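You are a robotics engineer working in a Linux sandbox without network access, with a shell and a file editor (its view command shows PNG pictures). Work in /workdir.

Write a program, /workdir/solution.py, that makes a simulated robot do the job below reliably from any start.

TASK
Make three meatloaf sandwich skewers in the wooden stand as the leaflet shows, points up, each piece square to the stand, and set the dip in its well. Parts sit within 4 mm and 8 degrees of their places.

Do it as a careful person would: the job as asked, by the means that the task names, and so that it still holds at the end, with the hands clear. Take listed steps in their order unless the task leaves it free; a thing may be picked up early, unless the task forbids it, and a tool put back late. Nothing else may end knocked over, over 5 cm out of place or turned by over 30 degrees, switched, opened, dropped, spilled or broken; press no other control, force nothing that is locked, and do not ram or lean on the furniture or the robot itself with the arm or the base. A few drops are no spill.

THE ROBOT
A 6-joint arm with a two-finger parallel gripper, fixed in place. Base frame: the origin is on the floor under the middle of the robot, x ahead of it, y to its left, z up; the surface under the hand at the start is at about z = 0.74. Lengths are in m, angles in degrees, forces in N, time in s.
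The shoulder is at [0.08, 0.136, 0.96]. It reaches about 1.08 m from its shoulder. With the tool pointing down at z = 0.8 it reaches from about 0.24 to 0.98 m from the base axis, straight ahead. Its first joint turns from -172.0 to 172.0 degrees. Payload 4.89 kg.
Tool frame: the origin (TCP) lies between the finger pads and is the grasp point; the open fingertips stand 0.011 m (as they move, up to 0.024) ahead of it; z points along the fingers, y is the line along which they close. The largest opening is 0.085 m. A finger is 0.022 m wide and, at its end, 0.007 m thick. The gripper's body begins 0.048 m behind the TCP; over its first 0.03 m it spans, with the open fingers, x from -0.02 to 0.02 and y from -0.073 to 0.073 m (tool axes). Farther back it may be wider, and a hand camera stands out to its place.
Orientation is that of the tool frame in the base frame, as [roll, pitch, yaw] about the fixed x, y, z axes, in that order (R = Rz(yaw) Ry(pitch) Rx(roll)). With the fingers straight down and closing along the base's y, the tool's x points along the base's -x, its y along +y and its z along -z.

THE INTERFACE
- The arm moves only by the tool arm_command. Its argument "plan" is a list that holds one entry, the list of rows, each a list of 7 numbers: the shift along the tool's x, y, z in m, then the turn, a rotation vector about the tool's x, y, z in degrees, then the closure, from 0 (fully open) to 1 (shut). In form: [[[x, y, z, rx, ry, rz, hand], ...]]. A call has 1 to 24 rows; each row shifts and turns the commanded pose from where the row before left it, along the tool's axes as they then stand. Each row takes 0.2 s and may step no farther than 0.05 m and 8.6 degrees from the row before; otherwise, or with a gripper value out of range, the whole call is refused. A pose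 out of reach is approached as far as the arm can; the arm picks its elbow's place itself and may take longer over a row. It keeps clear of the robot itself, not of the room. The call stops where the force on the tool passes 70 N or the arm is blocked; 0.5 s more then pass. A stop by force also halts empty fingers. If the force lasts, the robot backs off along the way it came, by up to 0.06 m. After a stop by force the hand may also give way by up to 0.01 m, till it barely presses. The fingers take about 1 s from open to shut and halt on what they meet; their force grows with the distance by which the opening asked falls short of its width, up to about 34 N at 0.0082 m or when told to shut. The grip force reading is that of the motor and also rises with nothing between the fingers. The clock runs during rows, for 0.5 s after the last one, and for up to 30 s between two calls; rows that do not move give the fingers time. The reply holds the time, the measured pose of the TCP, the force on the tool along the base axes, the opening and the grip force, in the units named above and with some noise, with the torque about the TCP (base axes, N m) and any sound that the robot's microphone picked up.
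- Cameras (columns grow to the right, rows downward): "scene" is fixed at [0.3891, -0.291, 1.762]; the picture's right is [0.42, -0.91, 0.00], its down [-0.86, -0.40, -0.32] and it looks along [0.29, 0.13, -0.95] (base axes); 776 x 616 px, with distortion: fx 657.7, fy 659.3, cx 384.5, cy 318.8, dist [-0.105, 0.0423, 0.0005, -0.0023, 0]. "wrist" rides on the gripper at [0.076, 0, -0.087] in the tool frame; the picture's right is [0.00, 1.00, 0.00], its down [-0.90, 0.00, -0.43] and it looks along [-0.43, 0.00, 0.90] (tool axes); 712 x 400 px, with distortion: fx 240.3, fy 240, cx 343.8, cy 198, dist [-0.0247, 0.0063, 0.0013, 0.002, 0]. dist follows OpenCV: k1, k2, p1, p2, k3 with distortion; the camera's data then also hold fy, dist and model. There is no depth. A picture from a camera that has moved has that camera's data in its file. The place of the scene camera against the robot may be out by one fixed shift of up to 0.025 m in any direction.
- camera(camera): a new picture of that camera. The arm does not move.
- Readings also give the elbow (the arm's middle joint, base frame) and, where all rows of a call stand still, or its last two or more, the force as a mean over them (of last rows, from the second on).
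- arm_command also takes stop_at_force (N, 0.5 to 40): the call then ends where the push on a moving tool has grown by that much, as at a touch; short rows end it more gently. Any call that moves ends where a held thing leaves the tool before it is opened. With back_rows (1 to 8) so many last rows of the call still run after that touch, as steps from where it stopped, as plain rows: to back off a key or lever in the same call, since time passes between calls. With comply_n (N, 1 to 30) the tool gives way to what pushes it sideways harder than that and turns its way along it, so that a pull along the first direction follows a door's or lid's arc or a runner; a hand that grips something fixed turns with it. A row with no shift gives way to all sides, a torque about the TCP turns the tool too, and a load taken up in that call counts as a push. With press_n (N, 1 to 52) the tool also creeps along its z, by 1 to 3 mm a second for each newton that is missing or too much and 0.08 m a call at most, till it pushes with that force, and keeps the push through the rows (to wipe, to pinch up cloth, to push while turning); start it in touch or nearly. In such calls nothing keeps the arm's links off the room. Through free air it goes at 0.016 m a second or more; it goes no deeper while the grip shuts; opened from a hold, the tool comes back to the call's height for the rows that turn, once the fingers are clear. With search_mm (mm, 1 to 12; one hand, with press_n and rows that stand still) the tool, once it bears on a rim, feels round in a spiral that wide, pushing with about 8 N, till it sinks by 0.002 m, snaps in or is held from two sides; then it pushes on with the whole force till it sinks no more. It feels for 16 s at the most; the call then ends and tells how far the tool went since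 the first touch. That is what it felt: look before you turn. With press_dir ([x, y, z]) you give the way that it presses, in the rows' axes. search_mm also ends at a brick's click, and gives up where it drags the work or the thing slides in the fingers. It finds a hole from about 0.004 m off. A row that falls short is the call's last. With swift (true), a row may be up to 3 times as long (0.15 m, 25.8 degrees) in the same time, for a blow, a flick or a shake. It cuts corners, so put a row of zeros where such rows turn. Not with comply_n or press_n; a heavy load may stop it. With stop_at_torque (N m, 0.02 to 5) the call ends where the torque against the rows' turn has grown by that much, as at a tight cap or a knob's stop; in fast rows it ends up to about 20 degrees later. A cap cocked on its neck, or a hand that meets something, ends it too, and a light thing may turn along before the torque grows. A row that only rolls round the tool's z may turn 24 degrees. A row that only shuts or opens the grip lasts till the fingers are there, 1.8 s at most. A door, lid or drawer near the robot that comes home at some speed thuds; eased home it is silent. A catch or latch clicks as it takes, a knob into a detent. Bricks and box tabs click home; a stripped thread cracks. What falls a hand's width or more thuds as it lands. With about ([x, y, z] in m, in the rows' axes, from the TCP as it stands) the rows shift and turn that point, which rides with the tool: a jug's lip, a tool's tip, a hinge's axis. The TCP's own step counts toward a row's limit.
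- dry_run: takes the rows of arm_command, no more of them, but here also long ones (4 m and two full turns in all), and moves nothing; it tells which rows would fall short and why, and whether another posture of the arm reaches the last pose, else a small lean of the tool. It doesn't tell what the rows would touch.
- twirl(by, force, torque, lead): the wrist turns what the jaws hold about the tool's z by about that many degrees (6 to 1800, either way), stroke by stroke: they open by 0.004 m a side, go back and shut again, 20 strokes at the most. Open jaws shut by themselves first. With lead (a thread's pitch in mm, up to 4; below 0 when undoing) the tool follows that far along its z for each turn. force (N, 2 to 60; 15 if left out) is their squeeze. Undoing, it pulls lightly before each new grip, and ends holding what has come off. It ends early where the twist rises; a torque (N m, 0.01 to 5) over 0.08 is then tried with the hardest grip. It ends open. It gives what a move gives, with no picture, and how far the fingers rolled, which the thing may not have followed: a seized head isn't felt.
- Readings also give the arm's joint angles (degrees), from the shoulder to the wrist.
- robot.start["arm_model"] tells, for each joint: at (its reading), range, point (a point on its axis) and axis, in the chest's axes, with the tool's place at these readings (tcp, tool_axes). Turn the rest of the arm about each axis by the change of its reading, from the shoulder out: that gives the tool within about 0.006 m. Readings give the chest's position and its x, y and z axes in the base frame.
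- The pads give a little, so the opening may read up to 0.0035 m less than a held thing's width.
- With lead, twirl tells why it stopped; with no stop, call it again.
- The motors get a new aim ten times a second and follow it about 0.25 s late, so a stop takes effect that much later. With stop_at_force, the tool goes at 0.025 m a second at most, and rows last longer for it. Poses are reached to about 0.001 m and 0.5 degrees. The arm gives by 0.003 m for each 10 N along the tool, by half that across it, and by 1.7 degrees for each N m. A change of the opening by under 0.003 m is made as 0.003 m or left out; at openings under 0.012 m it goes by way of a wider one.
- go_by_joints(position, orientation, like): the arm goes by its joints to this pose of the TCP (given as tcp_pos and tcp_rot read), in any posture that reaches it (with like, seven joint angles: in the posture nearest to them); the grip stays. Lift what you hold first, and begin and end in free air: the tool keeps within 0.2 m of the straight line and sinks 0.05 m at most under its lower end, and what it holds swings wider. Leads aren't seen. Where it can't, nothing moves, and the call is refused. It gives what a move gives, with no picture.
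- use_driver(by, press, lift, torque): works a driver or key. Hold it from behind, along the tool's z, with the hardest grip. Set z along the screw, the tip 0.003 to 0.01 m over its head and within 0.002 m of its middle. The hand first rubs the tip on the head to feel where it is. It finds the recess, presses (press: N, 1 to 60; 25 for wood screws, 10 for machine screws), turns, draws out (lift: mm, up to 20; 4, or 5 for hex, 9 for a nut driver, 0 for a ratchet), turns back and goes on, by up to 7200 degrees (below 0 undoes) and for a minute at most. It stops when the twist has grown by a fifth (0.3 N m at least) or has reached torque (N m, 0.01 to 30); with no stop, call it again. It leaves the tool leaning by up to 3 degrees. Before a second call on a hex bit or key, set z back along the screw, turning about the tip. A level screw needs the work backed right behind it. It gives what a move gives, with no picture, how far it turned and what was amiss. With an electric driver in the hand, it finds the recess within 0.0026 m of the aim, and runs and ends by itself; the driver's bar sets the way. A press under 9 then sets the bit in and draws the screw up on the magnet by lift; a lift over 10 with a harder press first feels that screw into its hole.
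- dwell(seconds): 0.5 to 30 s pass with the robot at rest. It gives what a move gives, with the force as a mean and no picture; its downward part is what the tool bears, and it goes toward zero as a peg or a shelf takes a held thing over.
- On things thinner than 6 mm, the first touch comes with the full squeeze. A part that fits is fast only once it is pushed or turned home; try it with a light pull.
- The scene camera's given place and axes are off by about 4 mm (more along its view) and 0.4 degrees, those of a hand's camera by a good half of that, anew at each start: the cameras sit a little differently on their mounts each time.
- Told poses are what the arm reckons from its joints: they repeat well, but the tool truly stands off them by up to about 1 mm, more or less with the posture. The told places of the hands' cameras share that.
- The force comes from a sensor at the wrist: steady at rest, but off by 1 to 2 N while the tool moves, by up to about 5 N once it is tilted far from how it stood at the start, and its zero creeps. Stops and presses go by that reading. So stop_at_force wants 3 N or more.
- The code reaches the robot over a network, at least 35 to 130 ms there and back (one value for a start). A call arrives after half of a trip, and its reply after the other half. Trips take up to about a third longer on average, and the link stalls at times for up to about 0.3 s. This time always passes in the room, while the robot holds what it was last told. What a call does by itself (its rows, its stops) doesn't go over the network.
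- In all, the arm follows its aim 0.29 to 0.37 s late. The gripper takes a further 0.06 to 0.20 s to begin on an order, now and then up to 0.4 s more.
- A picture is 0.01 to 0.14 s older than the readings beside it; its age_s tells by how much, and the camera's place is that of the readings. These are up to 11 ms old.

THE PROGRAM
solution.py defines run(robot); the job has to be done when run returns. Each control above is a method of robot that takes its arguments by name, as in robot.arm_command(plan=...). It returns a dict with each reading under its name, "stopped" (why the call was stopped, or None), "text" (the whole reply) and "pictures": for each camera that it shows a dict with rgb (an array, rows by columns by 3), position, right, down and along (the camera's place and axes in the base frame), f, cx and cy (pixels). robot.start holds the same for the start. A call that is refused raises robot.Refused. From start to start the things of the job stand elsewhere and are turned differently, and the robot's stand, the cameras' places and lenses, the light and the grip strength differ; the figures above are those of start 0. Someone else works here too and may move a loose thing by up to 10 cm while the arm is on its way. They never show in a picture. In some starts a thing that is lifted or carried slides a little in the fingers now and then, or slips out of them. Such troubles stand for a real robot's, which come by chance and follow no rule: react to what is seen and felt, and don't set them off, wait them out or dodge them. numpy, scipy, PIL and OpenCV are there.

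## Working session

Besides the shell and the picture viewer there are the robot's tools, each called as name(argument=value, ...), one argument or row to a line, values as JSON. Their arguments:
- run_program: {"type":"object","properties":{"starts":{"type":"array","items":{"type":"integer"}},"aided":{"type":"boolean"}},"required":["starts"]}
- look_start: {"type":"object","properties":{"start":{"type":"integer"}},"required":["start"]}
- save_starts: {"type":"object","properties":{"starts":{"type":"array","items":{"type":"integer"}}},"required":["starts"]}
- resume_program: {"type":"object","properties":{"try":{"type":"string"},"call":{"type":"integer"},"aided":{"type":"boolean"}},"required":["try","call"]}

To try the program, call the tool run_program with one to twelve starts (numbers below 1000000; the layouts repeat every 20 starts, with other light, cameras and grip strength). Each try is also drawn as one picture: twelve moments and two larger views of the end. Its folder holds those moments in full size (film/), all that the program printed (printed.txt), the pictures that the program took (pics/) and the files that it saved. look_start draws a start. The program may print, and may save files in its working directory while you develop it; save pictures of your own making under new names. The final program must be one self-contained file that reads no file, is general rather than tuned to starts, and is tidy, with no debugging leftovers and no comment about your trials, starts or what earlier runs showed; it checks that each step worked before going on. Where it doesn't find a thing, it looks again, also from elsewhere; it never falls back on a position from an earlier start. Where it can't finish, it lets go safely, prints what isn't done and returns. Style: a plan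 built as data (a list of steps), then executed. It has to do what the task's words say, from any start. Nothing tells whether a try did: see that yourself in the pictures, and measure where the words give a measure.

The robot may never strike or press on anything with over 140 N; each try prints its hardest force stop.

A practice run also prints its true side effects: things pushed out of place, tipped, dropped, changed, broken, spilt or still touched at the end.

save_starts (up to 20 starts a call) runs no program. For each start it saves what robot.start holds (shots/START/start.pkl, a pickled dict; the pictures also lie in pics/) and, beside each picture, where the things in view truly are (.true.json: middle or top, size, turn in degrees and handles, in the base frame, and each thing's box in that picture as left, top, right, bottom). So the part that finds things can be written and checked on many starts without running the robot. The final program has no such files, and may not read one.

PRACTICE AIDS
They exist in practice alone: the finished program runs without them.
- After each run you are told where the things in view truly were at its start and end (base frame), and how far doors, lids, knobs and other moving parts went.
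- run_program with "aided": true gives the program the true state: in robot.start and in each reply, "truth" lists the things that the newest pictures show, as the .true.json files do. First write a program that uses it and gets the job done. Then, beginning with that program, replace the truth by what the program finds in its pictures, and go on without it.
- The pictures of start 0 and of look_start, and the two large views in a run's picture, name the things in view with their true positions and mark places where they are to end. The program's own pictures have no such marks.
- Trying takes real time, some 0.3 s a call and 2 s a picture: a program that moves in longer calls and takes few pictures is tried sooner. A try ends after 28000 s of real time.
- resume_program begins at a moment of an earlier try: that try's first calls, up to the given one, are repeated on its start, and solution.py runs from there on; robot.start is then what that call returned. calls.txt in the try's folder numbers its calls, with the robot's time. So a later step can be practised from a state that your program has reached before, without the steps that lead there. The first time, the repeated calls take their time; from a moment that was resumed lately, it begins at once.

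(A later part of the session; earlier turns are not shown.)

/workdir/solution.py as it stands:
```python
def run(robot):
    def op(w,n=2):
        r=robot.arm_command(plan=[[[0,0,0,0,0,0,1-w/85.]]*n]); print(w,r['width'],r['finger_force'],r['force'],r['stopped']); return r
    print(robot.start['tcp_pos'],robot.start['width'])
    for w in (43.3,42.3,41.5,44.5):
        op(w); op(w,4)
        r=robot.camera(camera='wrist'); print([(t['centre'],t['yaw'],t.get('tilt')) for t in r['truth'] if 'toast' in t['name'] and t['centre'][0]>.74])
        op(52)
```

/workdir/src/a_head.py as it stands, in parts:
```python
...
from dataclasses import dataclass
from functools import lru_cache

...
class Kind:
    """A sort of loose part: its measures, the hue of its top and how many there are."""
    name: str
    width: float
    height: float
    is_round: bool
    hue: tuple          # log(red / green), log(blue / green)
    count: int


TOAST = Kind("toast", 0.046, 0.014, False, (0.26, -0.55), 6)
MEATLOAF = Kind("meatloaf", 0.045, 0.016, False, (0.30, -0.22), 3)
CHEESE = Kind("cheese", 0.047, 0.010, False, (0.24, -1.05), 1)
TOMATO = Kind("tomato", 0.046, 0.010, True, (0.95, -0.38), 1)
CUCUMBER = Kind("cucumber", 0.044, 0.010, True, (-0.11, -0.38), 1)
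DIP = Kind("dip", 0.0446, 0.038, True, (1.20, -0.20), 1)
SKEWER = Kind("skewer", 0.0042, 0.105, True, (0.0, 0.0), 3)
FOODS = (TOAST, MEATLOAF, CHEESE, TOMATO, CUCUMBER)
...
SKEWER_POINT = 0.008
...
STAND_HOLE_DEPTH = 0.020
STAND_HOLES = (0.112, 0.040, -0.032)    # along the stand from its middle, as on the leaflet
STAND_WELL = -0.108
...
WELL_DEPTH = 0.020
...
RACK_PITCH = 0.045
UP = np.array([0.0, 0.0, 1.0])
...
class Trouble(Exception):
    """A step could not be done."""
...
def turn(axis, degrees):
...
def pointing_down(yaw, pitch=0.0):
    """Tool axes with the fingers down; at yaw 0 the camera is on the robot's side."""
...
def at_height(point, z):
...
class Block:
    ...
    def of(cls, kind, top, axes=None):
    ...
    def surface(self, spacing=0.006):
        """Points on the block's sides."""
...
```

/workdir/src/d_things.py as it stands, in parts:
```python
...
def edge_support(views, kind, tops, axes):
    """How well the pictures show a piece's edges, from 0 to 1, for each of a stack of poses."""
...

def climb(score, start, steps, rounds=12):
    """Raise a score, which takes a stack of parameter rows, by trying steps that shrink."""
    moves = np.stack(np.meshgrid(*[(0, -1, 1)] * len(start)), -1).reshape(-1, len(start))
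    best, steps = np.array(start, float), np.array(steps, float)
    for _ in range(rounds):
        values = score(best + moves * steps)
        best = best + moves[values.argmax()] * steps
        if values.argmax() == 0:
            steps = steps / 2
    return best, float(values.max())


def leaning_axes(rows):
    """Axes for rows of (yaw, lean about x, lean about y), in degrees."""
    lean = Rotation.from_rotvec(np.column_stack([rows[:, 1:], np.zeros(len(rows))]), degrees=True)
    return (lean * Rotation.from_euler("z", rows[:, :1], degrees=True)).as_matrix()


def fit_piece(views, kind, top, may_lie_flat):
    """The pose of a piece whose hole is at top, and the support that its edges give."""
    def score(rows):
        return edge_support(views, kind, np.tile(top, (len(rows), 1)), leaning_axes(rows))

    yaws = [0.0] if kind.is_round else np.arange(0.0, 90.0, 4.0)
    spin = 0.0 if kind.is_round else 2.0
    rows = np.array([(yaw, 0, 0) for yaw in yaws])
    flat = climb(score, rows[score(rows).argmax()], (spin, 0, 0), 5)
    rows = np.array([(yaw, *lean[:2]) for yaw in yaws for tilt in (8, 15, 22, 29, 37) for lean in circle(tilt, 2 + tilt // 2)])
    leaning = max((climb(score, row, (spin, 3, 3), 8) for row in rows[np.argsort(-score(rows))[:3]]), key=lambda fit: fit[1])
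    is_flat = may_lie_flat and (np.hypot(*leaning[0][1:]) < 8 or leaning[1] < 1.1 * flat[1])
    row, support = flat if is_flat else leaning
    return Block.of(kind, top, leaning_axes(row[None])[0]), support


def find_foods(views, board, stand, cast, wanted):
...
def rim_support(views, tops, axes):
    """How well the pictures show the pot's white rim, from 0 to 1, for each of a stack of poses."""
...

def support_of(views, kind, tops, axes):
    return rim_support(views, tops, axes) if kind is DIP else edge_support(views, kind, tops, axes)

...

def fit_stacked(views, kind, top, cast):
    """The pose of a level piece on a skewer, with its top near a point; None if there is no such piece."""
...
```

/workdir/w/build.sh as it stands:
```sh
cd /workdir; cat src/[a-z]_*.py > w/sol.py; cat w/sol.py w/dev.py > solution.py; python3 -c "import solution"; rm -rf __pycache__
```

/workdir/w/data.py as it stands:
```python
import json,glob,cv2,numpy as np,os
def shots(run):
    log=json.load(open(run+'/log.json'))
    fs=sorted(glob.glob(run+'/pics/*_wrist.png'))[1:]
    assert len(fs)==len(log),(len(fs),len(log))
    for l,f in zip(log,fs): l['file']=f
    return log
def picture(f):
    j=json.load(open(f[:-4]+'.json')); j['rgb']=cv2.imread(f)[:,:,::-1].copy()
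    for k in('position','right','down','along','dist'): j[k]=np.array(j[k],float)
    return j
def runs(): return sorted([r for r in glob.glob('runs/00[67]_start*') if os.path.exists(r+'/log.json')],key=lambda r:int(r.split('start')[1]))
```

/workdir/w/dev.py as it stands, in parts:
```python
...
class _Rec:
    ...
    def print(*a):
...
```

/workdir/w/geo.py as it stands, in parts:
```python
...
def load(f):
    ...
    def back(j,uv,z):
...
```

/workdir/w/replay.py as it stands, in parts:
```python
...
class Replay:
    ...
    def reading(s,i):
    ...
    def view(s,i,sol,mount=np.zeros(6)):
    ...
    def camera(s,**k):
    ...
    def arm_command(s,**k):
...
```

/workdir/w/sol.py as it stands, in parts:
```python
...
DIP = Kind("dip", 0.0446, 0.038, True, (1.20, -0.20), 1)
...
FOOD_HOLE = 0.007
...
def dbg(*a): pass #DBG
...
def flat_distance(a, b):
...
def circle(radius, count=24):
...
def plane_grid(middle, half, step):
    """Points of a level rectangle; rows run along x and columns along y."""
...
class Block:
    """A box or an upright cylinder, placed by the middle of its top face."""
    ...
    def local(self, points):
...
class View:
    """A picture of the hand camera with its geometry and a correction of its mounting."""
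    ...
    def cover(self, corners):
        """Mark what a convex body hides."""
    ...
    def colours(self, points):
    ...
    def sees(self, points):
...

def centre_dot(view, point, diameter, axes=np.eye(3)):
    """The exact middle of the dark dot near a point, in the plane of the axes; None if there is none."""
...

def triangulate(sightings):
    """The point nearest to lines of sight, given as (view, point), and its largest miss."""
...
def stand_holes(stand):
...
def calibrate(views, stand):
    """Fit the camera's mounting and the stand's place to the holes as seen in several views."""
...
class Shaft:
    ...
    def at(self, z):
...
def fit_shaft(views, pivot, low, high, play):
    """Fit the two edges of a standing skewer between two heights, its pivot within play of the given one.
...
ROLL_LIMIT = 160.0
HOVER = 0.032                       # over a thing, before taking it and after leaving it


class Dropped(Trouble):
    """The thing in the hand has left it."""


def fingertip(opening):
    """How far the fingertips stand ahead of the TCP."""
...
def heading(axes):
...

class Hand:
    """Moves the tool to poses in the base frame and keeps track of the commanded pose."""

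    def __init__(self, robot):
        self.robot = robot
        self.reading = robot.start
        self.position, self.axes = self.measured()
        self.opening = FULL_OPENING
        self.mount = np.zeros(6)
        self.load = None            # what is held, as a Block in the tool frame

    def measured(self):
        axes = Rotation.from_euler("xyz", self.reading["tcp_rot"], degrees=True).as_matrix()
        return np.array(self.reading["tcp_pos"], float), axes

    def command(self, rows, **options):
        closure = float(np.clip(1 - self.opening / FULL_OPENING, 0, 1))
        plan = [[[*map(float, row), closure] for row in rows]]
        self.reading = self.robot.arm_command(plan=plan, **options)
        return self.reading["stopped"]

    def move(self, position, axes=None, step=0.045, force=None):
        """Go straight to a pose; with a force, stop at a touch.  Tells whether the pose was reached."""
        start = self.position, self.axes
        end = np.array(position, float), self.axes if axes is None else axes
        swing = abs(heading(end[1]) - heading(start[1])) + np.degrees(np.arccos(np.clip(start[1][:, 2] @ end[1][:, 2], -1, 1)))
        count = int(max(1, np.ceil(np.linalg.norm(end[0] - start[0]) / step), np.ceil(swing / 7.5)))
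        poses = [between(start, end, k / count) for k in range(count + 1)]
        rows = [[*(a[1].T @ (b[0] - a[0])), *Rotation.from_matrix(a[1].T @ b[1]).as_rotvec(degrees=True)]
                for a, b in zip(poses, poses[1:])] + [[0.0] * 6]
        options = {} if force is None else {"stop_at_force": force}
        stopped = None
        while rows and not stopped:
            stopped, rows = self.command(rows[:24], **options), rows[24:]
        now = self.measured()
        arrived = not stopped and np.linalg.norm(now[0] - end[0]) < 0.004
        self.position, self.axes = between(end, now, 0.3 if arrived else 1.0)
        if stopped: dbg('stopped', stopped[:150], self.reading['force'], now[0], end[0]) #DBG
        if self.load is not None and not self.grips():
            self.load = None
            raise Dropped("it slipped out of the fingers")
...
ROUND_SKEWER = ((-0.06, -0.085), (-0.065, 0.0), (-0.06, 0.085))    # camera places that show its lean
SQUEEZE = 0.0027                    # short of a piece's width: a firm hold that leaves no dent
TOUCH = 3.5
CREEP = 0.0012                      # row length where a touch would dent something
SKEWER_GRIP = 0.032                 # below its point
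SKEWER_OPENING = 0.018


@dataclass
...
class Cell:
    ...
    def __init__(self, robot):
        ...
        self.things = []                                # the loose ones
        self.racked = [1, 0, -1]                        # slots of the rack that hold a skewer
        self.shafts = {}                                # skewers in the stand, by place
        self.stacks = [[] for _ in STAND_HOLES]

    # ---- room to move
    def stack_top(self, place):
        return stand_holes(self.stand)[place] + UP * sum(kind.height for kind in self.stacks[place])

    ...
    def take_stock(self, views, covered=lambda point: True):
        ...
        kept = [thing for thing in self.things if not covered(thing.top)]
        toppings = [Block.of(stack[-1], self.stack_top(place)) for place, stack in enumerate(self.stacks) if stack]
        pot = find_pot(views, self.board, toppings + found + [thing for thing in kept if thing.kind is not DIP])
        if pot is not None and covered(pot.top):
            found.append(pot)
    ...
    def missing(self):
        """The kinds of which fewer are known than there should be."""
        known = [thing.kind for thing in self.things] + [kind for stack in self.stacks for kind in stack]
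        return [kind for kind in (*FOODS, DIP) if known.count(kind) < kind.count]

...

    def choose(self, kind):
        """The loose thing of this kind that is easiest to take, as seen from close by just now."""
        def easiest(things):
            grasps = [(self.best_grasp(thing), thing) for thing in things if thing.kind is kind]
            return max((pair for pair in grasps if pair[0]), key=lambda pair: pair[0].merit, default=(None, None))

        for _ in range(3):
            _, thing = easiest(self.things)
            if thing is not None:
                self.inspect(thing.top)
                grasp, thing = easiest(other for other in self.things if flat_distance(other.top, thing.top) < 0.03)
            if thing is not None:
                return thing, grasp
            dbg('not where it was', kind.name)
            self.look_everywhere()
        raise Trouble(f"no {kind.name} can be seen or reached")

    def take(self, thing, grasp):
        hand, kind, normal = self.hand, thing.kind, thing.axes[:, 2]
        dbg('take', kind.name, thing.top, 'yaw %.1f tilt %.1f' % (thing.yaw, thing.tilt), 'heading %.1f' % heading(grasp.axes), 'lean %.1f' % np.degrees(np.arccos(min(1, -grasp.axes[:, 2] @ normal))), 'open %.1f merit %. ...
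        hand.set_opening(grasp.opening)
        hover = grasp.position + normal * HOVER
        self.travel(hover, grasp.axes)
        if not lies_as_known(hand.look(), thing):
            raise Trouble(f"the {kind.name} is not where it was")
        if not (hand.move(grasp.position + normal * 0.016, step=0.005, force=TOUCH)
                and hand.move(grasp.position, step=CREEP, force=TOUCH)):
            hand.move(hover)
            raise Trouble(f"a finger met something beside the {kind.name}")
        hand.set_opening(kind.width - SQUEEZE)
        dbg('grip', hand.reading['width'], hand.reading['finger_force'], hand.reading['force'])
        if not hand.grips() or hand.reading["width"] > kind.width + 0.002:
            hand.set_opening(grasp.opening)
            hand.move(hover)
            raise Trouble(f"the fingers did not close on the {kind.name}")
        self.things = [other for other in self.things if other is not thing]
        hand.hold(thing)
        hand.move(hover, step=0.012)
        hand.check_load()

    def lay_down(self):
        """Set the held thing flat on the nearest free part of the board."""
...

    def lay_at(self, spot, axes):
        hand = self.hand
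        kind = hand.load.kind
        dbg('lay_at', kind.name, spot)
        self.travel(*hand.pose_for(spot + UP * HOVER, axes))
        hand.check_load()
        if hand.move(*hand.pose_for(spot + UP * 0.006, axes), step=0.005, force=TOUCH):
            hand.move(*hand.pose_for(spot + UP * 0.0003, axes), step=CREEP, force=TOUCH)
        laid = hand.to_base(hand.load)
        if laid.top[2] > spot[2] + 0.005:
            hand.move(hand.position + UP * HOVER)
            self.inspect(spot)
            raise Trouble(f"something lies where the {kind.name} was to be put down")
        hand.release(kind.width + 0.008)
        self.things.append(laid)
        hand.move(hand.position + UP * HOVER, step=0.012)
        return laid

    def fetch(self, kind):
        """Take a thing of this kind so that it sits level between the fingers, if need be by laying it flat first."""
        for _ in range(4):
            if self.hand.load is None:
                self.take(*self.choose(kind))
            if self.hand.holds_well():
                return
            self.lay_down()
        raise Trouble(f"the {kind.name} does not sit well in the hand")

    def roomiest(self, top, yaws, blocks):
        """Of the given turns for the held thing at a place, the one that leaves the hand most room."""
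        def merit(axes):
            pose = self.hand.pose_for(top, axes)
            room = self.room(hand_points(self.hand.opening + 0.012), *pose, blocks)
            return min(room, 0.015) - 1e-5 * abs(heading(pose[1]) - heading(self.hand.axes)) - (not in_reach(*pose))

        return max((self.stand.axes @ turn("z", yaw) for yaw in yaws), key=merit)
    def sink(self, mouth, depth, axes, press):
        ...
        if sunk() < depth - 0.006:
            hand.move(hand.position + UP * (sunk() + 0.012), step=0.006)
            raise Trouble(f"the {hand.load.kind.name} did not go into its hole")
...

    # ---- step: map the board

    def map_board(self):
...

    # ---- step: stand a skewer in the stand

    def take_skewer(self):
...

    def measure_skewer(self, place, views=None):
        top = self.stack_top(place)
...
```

View /workdir/w/a.png

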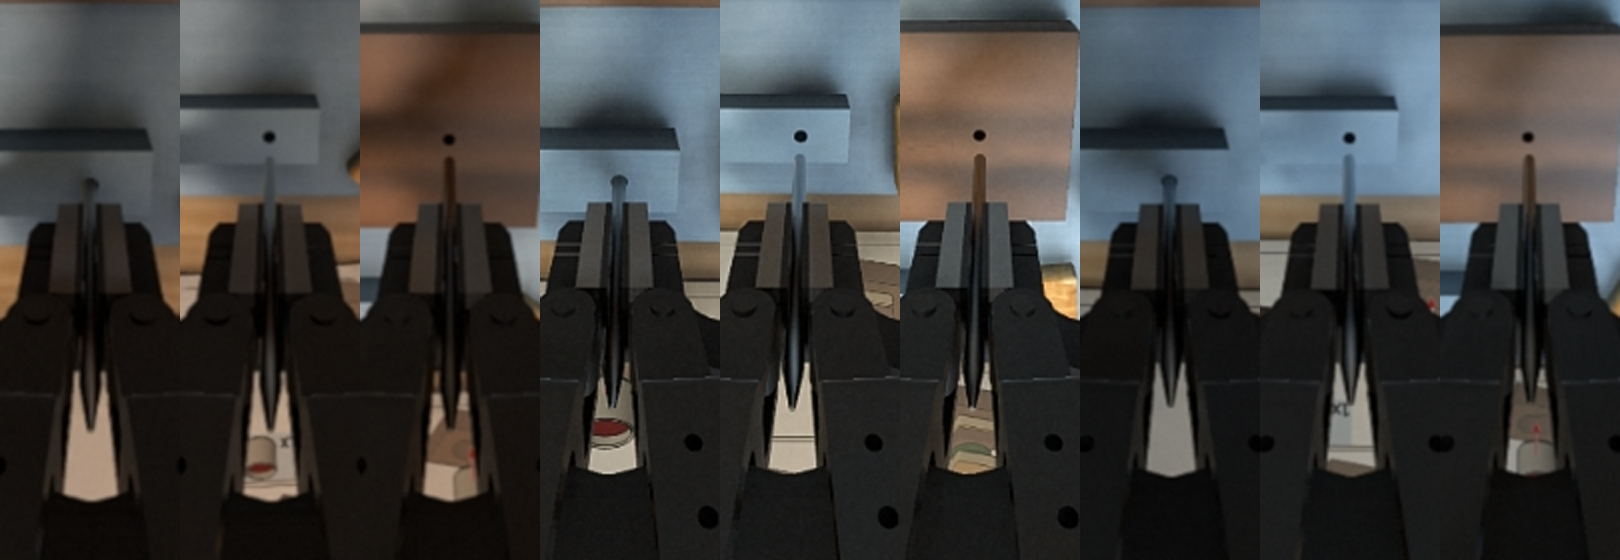

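```bash
cd /workdir && cp w/sol.py w/sol_old.py && python3 - <<'EOF'
p='src/b_view.py'; s=open(p).read()
a=s.index('def centre_dot('); b=s.index('def triangulate(')
s=s[:a]+'''def climb(score, start, steps, rounds=12):
    """Raise a score, which takes a stack of parameter rows, by trying steps that shrink."""
    moves = np.stack(np.meshgrid(*[(0, -1, 1)] * len(start)), -1).reshape(-1, len(start))
    best, steps = np.array(start, float), np.array(steps, float)
    for _ in range(rounds):
        values = score(best + moves * steps)
        best = best + moves[values.argmax()] * steps
        if values.argmax() == 0:
            steps = steps / 2
    return best, float(values.max())


def centre_dot(view, point, diameter, axes=np.eye(3), reach=0.0025):
    """The exact middle of the dark dot within reach of a point, in the plane of the axes; None if there is none."""
    spokes = circle(1.0, 32) @ axes.T
    blur = max(0.12 * diameter, 0.9 * np.linalg.norm(point - view.position) / view.focal[0])

    def rises(shifts):
        middles = (point + shifts @ axes[:, :2].T)[:, None]
        inner, outer = (view.colours(middles + spokes * (diameter / 2 + k * blur)).max(-1) + 8.0 for k in (-1, 1))
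        return (outer - inner) / (outer + inner)

    def score(shifts):
        rise = rises(shifts)
        return (rise / (np.abs(rise) + 0.4)).mean(1)

    shifts = plane_grid(np.zeros(3), (reach, reach), diameter / 14).reshape(-1, 3)[:, :2]
    shift, _ = climb(score, shifts[score(shifts).argmax()], (diameter / 28,) * 2, 6)
    middle = point + axes[:, :2] @ shift
    is_dot = np.percentile(rises(shift[None]), 20) > 0.06
    return middle if is_dot and view.sees(middle + spokes * 0.7 * diameter).all() else None


'''+s[b:]
open(p,'w').write(s)
p='src/d_things.py'; s=open(p).read()
a=s.index('def climb('); b=s.index('def leaning_axes(')
s=s[:a]+s[b:]
a=s.index('def support_of('); b=s.index('def fit_stacked(')
s=s[:a]+'''def sight_top(view, thing, reach):
    """Where one view puts the middle of a thing's top, within reach and in the plane of that top; else None."""
    if thing.kind is not DIP:
        return centre_dot(view, thing.top, FOOD_HOLE, thing.axes, reach)

    def score(shifts):
        return rim_support([view], thing.top + shifts @ thing.axes[:, :2].T, np.tile(thing.axes, (len(shifts), 1, 1)))

    shifts = plane_grid(np.zeros(3), (reach, reach), 0.001).reshape(-1, 3)[:, :2]
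    shift, support = climb(score, shifts[score(shifts).argmax()], (0.0005, 0.0005), 6)
    dbg('rim', round(support, 2))
    return thing.top + thing.axes[:, :2] @ shift if support > 0.35 else None


def lies_as_known(view, thing):
    """Whether a view shows a thing where it is thought to be, and turned that way."""
    top = sight_top(view, thing, 0.004)
    dbg('lies_as_known', None if top is None else (thing.local(top) * 1000, thing.kind is DIP or edge_support([view], thing.kind, top[None], thing.axes[None])))
    if top is None or np.linalg.norm(top - thing.top) > 0.0025:
        return False
    return thing.is_round or edge_support([view], thing.kind, top[None], thing.axes[None])[0] > 0.25


'''+s[b:]
open(p,'w').write(s)
EOF
cat src/[a-z]_*.py > w/sol.py; cat > w/t_dot.py <<'EOF'
import sys,time,pickle; sys.path.insert(0,'w')
from data import *
import sol,sol_old
np.set_printoptions(precision=2,suppress=True,linewidth=170)
cal=pickle.load(open('w/cal.pkl','rb'))
for r in runs():
    L=shots(r); m,top,axes=cal[r]
    T=list({tuple(t['centre']):t for l in L for t in l['truth'] if t['name'].split()[-1] in('square','slice')}.values())
    line=r[-2:]
    for S in (sol_old,sol):
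        def V(l,m=np.zeros(6)):
            v=S.View(picture(l['file']),m); v.clear[228:]=0; return v
        C=[V(l) for l in L if l['label'].startswith('calib')]
        res=S.calibrate(C,S.Block(top+[.001,-.002,.001],axes,S.STAND_SIZE))
        mm,st=res
        P=[V(l,mm) for l in L if l['label']=='piece']; E=[];M=[];n=0
        for t in T:
            if t.get('tilt'): continue
            p=np.array(t['centre'])+[0,0,t['size'][2]/2]
            g=[]
            for v in P:
                if v.sees(p+S.circle(.01,8)).all() and S.flat_distance(v.position,p)<1.05*(v.position[2]-p[2]):
                    n+=1; d=S.centre_dot(v,p+[.0005,.001,0],.007)
                    if d is not None: g.append((v,d))
            if len(g)>1: q,miss=S.triangulate(g); E.append(q-p); M.append(miss); n-=len(g)
        line+=' | %s %s err %s sd %s miss %.2f lost %d'%((st.top-top)*1e3,mm[:3]*1e3,np.mean(E,0)*1e3,np.std(E,0)*1e3,np.mean(M)*1e3,n)
    print(line)
EOF
python3 w/t_dot.py
```

```text
20 | [-0.1  -0.06 -0.08] [-1.12 -0.45 -2.86] err [-0.24 -1.3  -0.91] sd [0.51 0.19 0.38] miss 0.51 lost 0 | [-0.05 -0.14 -0.07] [-1.21 -0.55 -2.83] err [-0.28 -1.39 -0.92] sd [0.49 0.2  0.34] miss 0.50 lost 0
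21 | [ 0. -0.  0.] [-0.3  -2.08  4.47] err [ 1.18  0.88 -0.84] sd [0.38 0.2  0.22] miss 0.56 lost 0 | [0.1 0.  0.2] [-0.17 -1.98  4.44] err [ 1.13  0.83 -0.74] sd [0.39 0.2  0.23] miss 0.61 lost 0
22 | [0.02 0.01 0.01] [ 0.93  0.82 -7.9 ] err [ 0.32  0.31 -0.75] sd [0.24 0.15 0.09] miss 0.49 lost 0 | [0.03 0.03 0.13] [ 0.81  0.8  -7.9 ] err [ 0.24  0.33 -0.77] sd [0.23 0.18 0.15] miss 0.40 lost 0
23 | [ 0. -0. -0.] [-1.64 -1.57  2.05] err [ 0.19 -0.34 -0.64] sd [0.12 0.15 0.13] miss 0.30 lost 0 | [0.02 0.09 0.13] [-1.57 -1.48  1.99] err [ 0.16 -0.31 -0.57] sd [0.08 0.19 0.12] miss 0.30 lost 0
24 | [-0.09 -0.05 -0.04] [-0.06  1.89  1.41] err [ 0.06  0.62 -0.21] sd [0.11 0.11 0.19] miss 0.25 lost 0 | [ 0.21 -0.06  0.27] [0.06 2.29 1.36] err [ 0.07  0.63 -0.03] sd [0.08 0.09 0.17] miss 0.20 lost 0
25 | [0.02 0.02 0.01] [ 1.85 -0.95 -0.34] err [ 0.32 -0.08 -0.25] sd [0.17 0.12 0.24] miss 0.31 lost 0 | [0.19 0.05 0.31] [ 1.8  -0.67 -0.5 ] err [ 0.32 -0.04 -0.  ] sd [0.24 0.13 0.24] miss 0.39 lost 0
26 | [-0.1  -0.08 -0.05] [-0.09 -0.43 -0.  ] err [ 0.28  0.41 -0.66] sd [0.14 0.12 0.22] miss 0.34 lost 0 | [ 0.07 -0.1   0.18] [-0.26 -0.11 -0.05] err [ 0.23  0.42 -0.53] sd [0.14 0.13 0.23] miss 0.34 lost 0
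27 | [-0.    0.04 -0.01] [-0.73 -2.22  1.66] err [-0.4   0.92 -0.45] sd [0.34 0.18 0.22] miss 0.30 lost 0 | [0.13 0.03 0.19] [-0.74 -2.02  1.57] err [-0.4   0.94 -0.32] sd [0.32 0.17 0.23] miss 0.29 lost 0
28 | [-0.2  -0.12 -0.07] [ 0.33 -0.65  4.75] err [-0.22 -0.07 -0.46] sd [0.15 0.14 0.13] miss 0.49 lost 0 | [-0.1  -0.06 -0.03] [ 0.39 -0.45  4.94] err [-0.29 -0.02 -0.52] sd [0.18 0.17 0.13] miss 0.60 lost 0
29 | [-0.07 -0.03 -0.06] [-1.36  1.06  0.67] err [-0.19 -0.21 -1.43] sd [0.41 0.3  0.29] miss 0.62 lost 0 | [0.21 0.02 0.09] [-1.42  1.39  0.77] err [-0.18 -0.13 -1.39] sd [0.38 0.31 0.26] miss 0.67 lost 0
```

```bash
cd /workdir && python3 - <<'EOF'
p='src/a_head.py'; s=open(p).read()
s=s.replace('''    """A sort of loose part: its measures, the hue of its top and how many there are."""
    name: str
    width: float
    height: float
    is_round: bool
    hue: tuple          # log(red / green), log(blue / green)
    count: int
''','''    """A sort of loose part: its measures, the hue of its top and how many there are."""
    name: str
    width: float
    height: float
    is_round: bool
    hue: tuple          # log(red / green), log(blue / green)
    count: int
    grip: float         # the opening for a light hold
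''')
s=s.replace('(0.26, -0.55), 6)','(0.26, -0.55), 6, 0.0433)').replace('(0.30, -0.22), 3)','(0.30, -0.22), 3, 0.0423)')
s=s.replace('(0.24, -1.05), 1)','(0.24, -1.05), 1, 0.0449)').replace('(0.95, -0.38), 1)','(0.95, -0.38), 1, 0.0427)')
s=s.replace('(-0.11, -0.38), 1)','(-0.11, -0.38), 1, 0.0421)').replace('(1.20, -0.20), 1)','(1.20, -0.20), 1, 0.0425)').replace('(0.0, 0.0), 3)','(0.0, 0.0), 3, 0.0)')
open(p,'w').write(s)

p='src/e_hand.py'; s=open(p).read()
a=s.index('class Hand:')
s=s[:a]+'''class Hand:
    """Moves the tool to poses in the base frame and keeps track of the commanded pose and of what is held."""

    def __init__(self, robot):
        self.robot = robot
        self.reading = robot.start
        self.position, self.axes = self.measured()
        self.opening = FULL_OPENING
        self.mount = np.zeros(6)
        self.load = None            # what is held, as a Block in the tool frame

    def measured(self):
        axes = Rotation.from_euler("xyz", self.reading["tcp_rot"], degrees=True).as_matrix()
        return np.array(self.reading["tcp_pos"], float), axes

    def command(self, rows, **options):
        closure = float(np.clip(1 - self.opening / FULL_OPENING, 0, 1))
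        plan = [[[*map(float, row), closure] for row in rows]]
        self.reading = self.robot.arm_command(plan=plan, **options)
        stopped = self.reading["stopped"]
        if stopped:
            self.position, self.axes = self.measured()
            dbg('stopped', stopped[:60], self.reading['force'], self.position, self.reading['width'], self.reading['finger_force'])
        if self.load is not None and not self.grips():
            name, self.load = self.load.kind.name, None
            raise Trouble(f"the {name} slipped out of the fingers")
        return stopped

    def move(self, position, axes=None, step=0.045, force=None):
        """Go straight to a pose; with a force, stop at a touch.  Tells whether the pose was reached."""
        start = self.position, self.axes
        end = np.array(position, float), self.axes if axes is None else axes
        swing = abs(heading(end[1]) - heading(start[1])) + np.degrees(np.arccos(np.clip(start[1][:, 2] @ end[1][:, 2], -1, 1)))
        count = int(max(1, np.ceil(np.linalg.norm(end[0] - start[0]) / step), np.ceil(swing / 7.5)))
        poses = [between(start, end, k / count) for k in range(count + 1)]
        rows = [[*(a[1].T @ (b[0] - a[0])), *Rotation.from_matrix(a[1].T @ b[1]).as_rotvec(degrees=True)]
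                for a, b in zip(poses, poses[1:])] + [[0.0] * 6]
        options = {} if force is None else {"stop_at_force": force}
        self.position, self.axes = end
        stopped = None
        while rows and not stopped:
            stopped, rows = self.command(rows[:24], **options), rows[24:]
        now = self.measured()
        arrived = not stopped and np.linalg.norm(now[0] - end[0]) < 0.004
        self.position, self.axes = between(end, now, 0.3 if arrived else 1.0)
        if not arrived and force is None:
            raise Trouble(f"the arm did not get there ({stopped})")
        return arrived

    def rise(self, height, step=0.012):
        self.move(drawn_in(self.position + UP * height, self.axes), step=step)

    def search(self, press, reach_mm):
        """Feel for a hole under the held thing and push it in."""
        self.command([[0.0] * 6] * 3, press_n=press, search_mm=reach_mm, press_dir=[float(v) for v in self.axes.T @ -UP])
        self.position, self.axes = self.measured()
        dbg('search', self.reading['text'].split('\\n')[-1], self.reading['force'], self.position)

    def set_opening(self, opening):
        self.opening = float(np.clip(opening, 0.0, FULL_OPENING))
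        self.command([[0.0] * 6] * 2)

    def close_on(self, kind):
        """Close until the hold is firm but leaves no dent; tells whether such a thing is between the fingers."""
        opening = kind.grip
        while opening > kind.width - 0.0065:
            self.set_opening(opening)
            force = self.reading["finger_force"]
            dbg('grip', kind.name, round(opening * 1000, 1), self.reading['width'], force, self.reading['force'])
            if force > 0.6 * HOLD:
                return abs(self.reading["width"] - kind.width + 0.001) < 0.004
            self.set_opening(kind.width + 0.004)        # the jaws make no small changes
            opening -= (HOLD - force) / GRIP_STIFFNESS
        return False

    def grips(self):
        return self.reading["width"] > self.opening + 0.0004 or self.reading["finger_force"] > 1.0

    def hold(self, thing):
        """Note a thing as held: the pads have centred it and turned it square to themselves."""
        held = self.to_tool(thing)
        swing = np.degrees(np.arctan2(-held.axes[0, 2], -held.axes[2, 2]))
        self.load = Block.of(thing.kind, held.top * [1, 0, 1], turn("y", 180.0 + swing))

    def release(self, opening):
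        self.load = None
        self.set_opening(opening)

    def sight_load(self, reach):
        """Correct the held thing's place by a picture; tells whether it was seen within reach of that place."""
        held = self.to_base(self.load)
        top = sight_top(self.look(), held, 0.008)
        dbg('load', held.kind.name, self.load.top * 1000, None if top is None else self.measured()[1].T @ (top - held.top) * 1000, self.reading['finger_force'])
        if top is None or np.linalg.norm(top - held.top) > reach:
            return False
        self.load.top = self.load.top + self.measured()[1].T @ (top - held.top)
        return True

    def check_load(self):
        if not self.sight_load(0.0015):
            raise Trouble(f"the {self.load.kind.name} has slid in the fingers")

    def holds_level(self):
        return self.load.tilt > 173

    def outline(self):
        """Points on the hand and on what it holds, in the tool frame."""
        points = hand_points(self.opening)
        return points if self.load is None else np.vstack([points, self.load.surface()])

    def to_tool(self, block):
        position, axes = self.measured()
        return Block(axes.T @ (block.top - position), axes.T @ block.axes, block.size, block.is_round, block.kind)

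    def to_base(self, block):
        position, axes = self.measured()
        return Block(position + axes @ block.top, axes @ block.axes, block.size, block.is_round, block.kind)

    def pose_for(self, top, axes):
        """The tool pose that gives the held thing this pose."""
        tool_axes = axes @ self.load.axes.T
        return top - tool_axes @ self.load.top, tool_axes

    def look(self):
        position, axes = self.measured()
        picture = self.robot.camera(camera="wrist")["pictures"]["wrist"]
        boxes = hand_boxes(self.reading["width"])[:-3]
        return View(picture, self.mount, [position + box_points(*box) @ axes.T for box in boxes])

    def look_past_load(self):
        view = self.look()
        if self.load is not None:
            view.cover(self.to_base(self.load).surface())
        return view


'''
s=s.replace('''class Dropped(Trouble):
    """The thing in the hand has left it."""


''','')
s=s.replace('''HOVER = 0.032 ''','''HOLD = 4.5                          # grip force on food, which dents from 7 N on
GRIP_STIFFNESS = 2800.0             # N/m
HOVER = 0.032 ''')
open(p,'w').write(s)

p='src/f_job.py'; s=open(p).read()
s=s.replace('''SQUEEZE = 0.0027                    # short of a piece's width: a firm hold that leaves no dent
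''','')
s=s.replace('''        self.stacks = [[] for _ in STAND_HOLES]
''','''        self.stacks = [[] for _ in STAND_HOLES]         # the pieces on each, as last seen
''')
s=s.replace("sum(kind.height for kind in self.stacks[place])","sum(piece.kind.height for piece in self.stacks[place])")
s=s.replace('''        toppings = [Block.of(stack[-1], self.stack_top(place)) for place, stack in enumerate(self.stacks) if stack]
        pot = find_pot(views, self.board, toppings + found + [thing for thing in kept if thing.kind is not DIP])
''','''        foods = found + [thing for thing in kept if thing.kind is not DIP] + sum(self.stacks, [])
        pot = find_pot(views, self.board, foods)
''')
s=s.replace('''        known = [thing.kind for thing in self.things] + [kind for stack in self.stacks for kind in stack]
''','''        known = [thing.kind for thing in self.things + sum(self.stacks, [])]
''')
a=s.index('    def choose(self'); b=s.index('    def lay_down(self')
s=s[:a]+'''    def choose(self, kind):
        """The loose thing of this kind that is easiest to take, as seen from close by just now, and its grasp."""
        def easiest(things):
            pairs = [(thing, self.best_grasp(thing)) for thing in things if thing.kind is kind]
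            return max((pair for pair in pairs if pair[1]), key=lambda pair: pair[1].merit, default=(None, None))

        if self.missing():
            self.look_everywhere()
        thing, _ = easiest(self.things)
        if thing is None:
            self.things = [thing for thing in self.things if thing.kind is not kind]
            raise Trouble(f"no {kind.name} can be seen or reached")
        self.inspect(thing.top)
        thing, grasp = easiest([other for other in self.things if flat_distance(other.top, thing.top) < 0.11])
        if thing is None:
            raise Trouble(f"the {kind.name} is not where it was")
        return thing, grasp

    def take(self, thing, grasp):
        hand, kind, normal = self.hand, thing.kind, thing.axes[:, 2]
        dbg('take', kind.name, thing.top, 'yaw %.1f tilt %.1f' % (thing.yaw, thing.tilt), 'heading %.1f' % heading(grasp.axes), 'lean %.1f' % np.degrees(np.arccos(min(1, -grasp.axes[:, 2] @ normal))), 'open %.1f merit %.1f' % (grasp.opening * 1000, grasp.merit * 1000))
        hand.set_opening(grasp.opening)
        hover = grasp.position + normal * HOVER
        self.travel(hover, grasp.axes)
        if not lies_as_known(hand.look(), thing):
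            raise Trouble(f"the {kind.name} is not where it was")
        if not (hand.move(grasp.position + normal * 0.016, step=0.005, force=TOUCH)
                and hand.move(grasp.position, step=CREEP, force=TOUCH)):
            hand.move(hover, step=0.012)
            raise Trouble(f"a finger met something at the {kind.name}")
        if hand.close_on(kind):
            hand.hold(thing)
        if hand.load is None or not hand.sight_load(0.004):
            hand.release(grasp.opening)
            hand.move(hover, step=0.012)
            raise Trouble(f"the fingers did not close on the {kind.name}")
        self.things = [other for other in self.things if other is not thing]
        hand.move(hover, step=0.012)
        hand.check_load()

'''+s[b:]
s=s.replace('''                grasp, thing = easiest(other for other in self.things if flat_distance(other.top, thing.top) < 0.03)''','')
a=s.index('    def lay_at(self'); b=s.index('    def roomiest(self')
s=s[:a]+'''    def lay_at(self, spot, axes):
        hand = self.hand
        kind = hand.load.kind
        dbg('lay_at', kind.name, spot)
        self.travel(*hand.pose_for(spot + UP * HOVER, axes))
        if hand.move(*hand.pose_for(spot + UP * 0.012, axes), step=0.005, force=TOUCH):
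            hand.move(*hand.pose_for(spot + UP * 0.0003, axes), step=CREEP, force=TOUCH)
        if hand.to_base(hand.load).top[2] > spot[2] + 0.009:
            hand.rise(HOVER)
            self.inspect(spot)
            raise Trouble(f"something lies where the {kind.name} was to be put down")
        hand.release(kind.width + 0.008)
        self.things.append(Block.of(kind, spot, axes))
        hand.rise(HOVER)

    def fetch(self, kind):
        """Take a thing of this kind level; one that can be reached only at a slant is first laid nearer by."""
        for _ in range(3):
            self.take(*self.choose(kind))
            if self.hand.holds_level():
                return
            self.lay_down()
        raise Trouble(f"the {kind.name} cannot be taken level")

    def free_hand(self):
        """Put down what is held, where it comes to no harm, and draw the hand back."""
        hand = self.hand
        if hand.load is not None and hand.load.kind is SKEWER:
            slot = next(slot for slot in RACK_SLOTS if slot not in self.racked)
            self.put_skewer(self.rack.point(y=slot * RACK_PITCH))
            self.racked.insert(0, slot)
        elif hand.load is not None:
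            self.lay_down()

'''+s[b:]
s=s.replace("self.racked = [1, 0, -1]                        #","self.racked = list(RACK_SLOTS)                  #")
s=s.replace('''SKEWER_OPENING = 0.018
''','''SKEWER_OPENING = 0.018
RACK_SLOTS = (1, 0, -1)
''')
s=s.replace("hand.move(hand.position + UP * (sunk() + 0.012), step=0.006)","hand.rise(max(0.0, sunk()) + 0.012, step=0.006)")
a=s.index('    def measure_skewer(self')
s=s[:a]+'''    def put_skewer(self, hole):
        hand = self.hand
        self.travel(*hand.pose_for(hole + UP * (SKEWER.height + 0.018), self.stand.axes))
        hand.look() #DBG
        self.sink(hole, STAND_HOLE_DEPTH, self.stand.axes, 8.0)
        hand.release(SKEWER_OPENING)
        hand.rise(SKEWER_GRIP + 0.04)

    def plant_skewer(self, place):
        self.take_skewer()
        self.put_skewer(stand_holes(self.stand)[place])

    def skewer_stands(self, place, views=None):
        """Look for the skewer in a hole of the stand and note how it leans."""
        top = self.stack_top(place)
        self.shafts.setdefault(place, None)
        views = views or self.views_of(at_height(top, self.point_z - 0.03), ROUND_SKEWER)
        pivot = stand_holes(self.stand)[place] - UP * STAND_HOLE_DEPTH / 2
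        self.shafts[place] = fit_shaft(views, pivot, top[2] + 0.005, self.point_z - SKEWER_POINT, 0.0008)
        return self.shafts[place] is not None

    # ---- step: thread a piece

    def pierce(self, place, axes):
        """Bring the held piece over a skewer's point and down until the point is through."""
        hand, height = self.hand, self.hand.load.size[2]
        point = self.shafts[place].at(self.point_z)
        self.travel(*hand.pose_for(point + UP * (height + 0.016), axes))
        hand.check_load()
        hand.move(*hand.pose_for(point + UP * (height + 0.003), axes), step=0.006)
        if not (hand.move(*hand.pose_for(point + UP * (height - 0.006), axes), step=CREEP, force=TOUCH)
                and hand.move(*hand.pose_for(point + UP * 0.001, axes), step=0.002, force=TOUCH)
                and hand.sight_load(0.002)):
            hand.rise(height + 0.015, step=0.004)
            raise Trouble("the piece did not go over the skewer's point")

    def thread(self, place, kind):
        hand = self.hand
        if self.shafts[place] is None:
            raise Trouble("the skewer is not to be seen")
        self.fetch(kind)
        top = self.stack_top(place) + UP * kind.height
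        others = [block for block in self.obstacles() if flat_distance(block.top, top) > 0.01 and block is not self.stand]
        axes = self.roomiest(top + UP * 0.01, (90, -90), others)
        self.pierce(place, axes)
        position, tool_axes = hand.pose_for(top + UP * 0.0008, axes)
        position[2] = max(position[2], self.point_z - PALM + 0.002)
        if hand.move(position + UP * 0.004, tool_axes, step=0.004, force=TOUCH):
            hand.move(position, step=CREEP, force=TOUCH)
        dbg('release', (hand.to_base(hand.load).top - top) * 1000, hand.reading['force'])
        hand.release(kind.width + 0.008)
        hand.rise(self.point_z + 0.035 - hand.position[2], step=0.02)

    def piece_is_on(self, place, kind):
        """Look for a new piece on top of a stack, and at the skewer for the next one."""
        top = self.stack_top(place) + UP * kind.height
        views = self.views_of(top + UP * 0.01, ROUND_SKEWER)
        piece = fit_stacked(views, kind, top, self.cast)
        if piece is not None:
            self.stacks[place].append(piece)
        self.skewer_stands(place, views)
        return piece is not None

    # ---- step: set the dip in its well

    @property
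    def dip_seat(self):
        return self.stand.point(y=STAND_WELL, z=DIP.height - WELL_DEPTH)

    def set_dip(self):
        hand, well = self.hand, self.stand.point(y=STAND_WELL)
        self.fetch(DIP)
        axes = self.roomiest(self.dip_seat, (90, -90), [block for block in self.obstacles() if block is not self.stand])
        self.travel(*hand.pose_for(well + UP * (DIP.height + 0.018), axes))
        hand.check_load()
        self.sink(well, WELL_DEPTH, axes, 5.0)
        hand.release(DIP.width + 0.010)
        hand.rise(HOVER)

    def dip_is_in(self):
        pot, support = fit_pot(self.views_of(self.dip_seat, ROUND_SKEWER), self.dip_seat)
        dbg('pot', (pot.top - self.dip_seat) * 1000, pot.tilt, support)
        return support > 0.35 and np.linalg.norm(pot.top - self.dip_seat) < 0.004 and pot.tilt < 6

    # ---- step: take the hand away

    def withdraw(self):
        self.travel(self.stand.point(x=-0.10, z=SURVEY_HEIGHT), pointing_down(self.stand.yaw))

    def hand_is_clear(self):
        return self.hand.load is None and self.hand.measured()[0][2] > self.point_z + 0.1


'''
s=s.replace('''    # ---- step: map the board
''','''    def stand_is_known(self):
        return self.stand is not None

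    # ---- step: map the board
''')
s=s.replace('''    # ---- step: stand a skewer in the stand
''','''    def board_is_mapped(self):
        return self.clutter is not None

    # ---- step: stand a skewer in the stand
''')
open(p,'w').write(s)
EOF
cat > src/g_plan.py <<'EOF'
# --------------------------------------------------------------------------- the plan

@dataclass
class Step:
    aim: str
    action: Callable
    check: Callable
    arguments: tuple = ()


LAYERS = ((TOAST,) * 3, (MEATLOAF,) * 3, (TOMATO, CHEESE, CUCUMBER), (TOAST,) * 3)     # from the end without the well
PLAN = [
    Step("find the stand", Cell.locate_stand, Cell.stand_is_known),
    Step("find the rack and the parts", Cell.map_board, Cell.board_is_mapped),
    *(Step(f"stand skewer {place + 1} in its hole", Cell.plant_skewer, Cell.skewer_stands, (place,)) for place in range(3)),
    *(Step(f"thread {kind.name} on skewer {place + 1} as layer {level + 1}", Cell.thread, Cell.piece_is_on, (place, kind))
      for level, layer in enumerate(LAYERS) for place, kind in enumerate(layer)),
    Step("set the dip in its well", Cell.set_dip, Cell.dip_is_in),
    Step("take the hand away", Cell.withdraw, Cell.hand_is_clear),
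]
ATTEMPTS = 6


def attempt(aim, action, *arguments):
    """The action's result; if it meets trouble, say so and give None."""
    try:
        return action(*arguments)
    except Trouble as trouble:
        print(f"{aim}: {trouble}")


def carry_out(cell, step):
    """Try a step until its check passes."""
    for _ in range(ATTEMPTS):
        dbg('STEP', step.aim, cell.hand.reading['clock'])
        attempt(step.aim, step.action, cell, *step.arguments)
        for _ in range(ATTEMPTS):
            if cell.hand.load is not None:
                attempt("free the hand", cell.free_hand)
        if attempt(step.aim, step.check, cell, *step.arguments):
            return True
    return False


def run(robot):
    cell = Cell(robot)
    for index, step in enumerate(PLAN):
        if not carry_out(cell, step):
            print("Not done:", "; ".join(later.aim for later in PLAN[index:]))
            return
    print("The three skewers and the dip are in the stand.")
EOF
sed -i 's/^from functools import lru_cache/from functools import lru_cache\nfrom typing import Callable/' src/a_head.py; sh w/build.sh; python3 -m pyflakes w/sol.py 2>&1 | head
```

```text
python3.13: No module named pyflakes
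```

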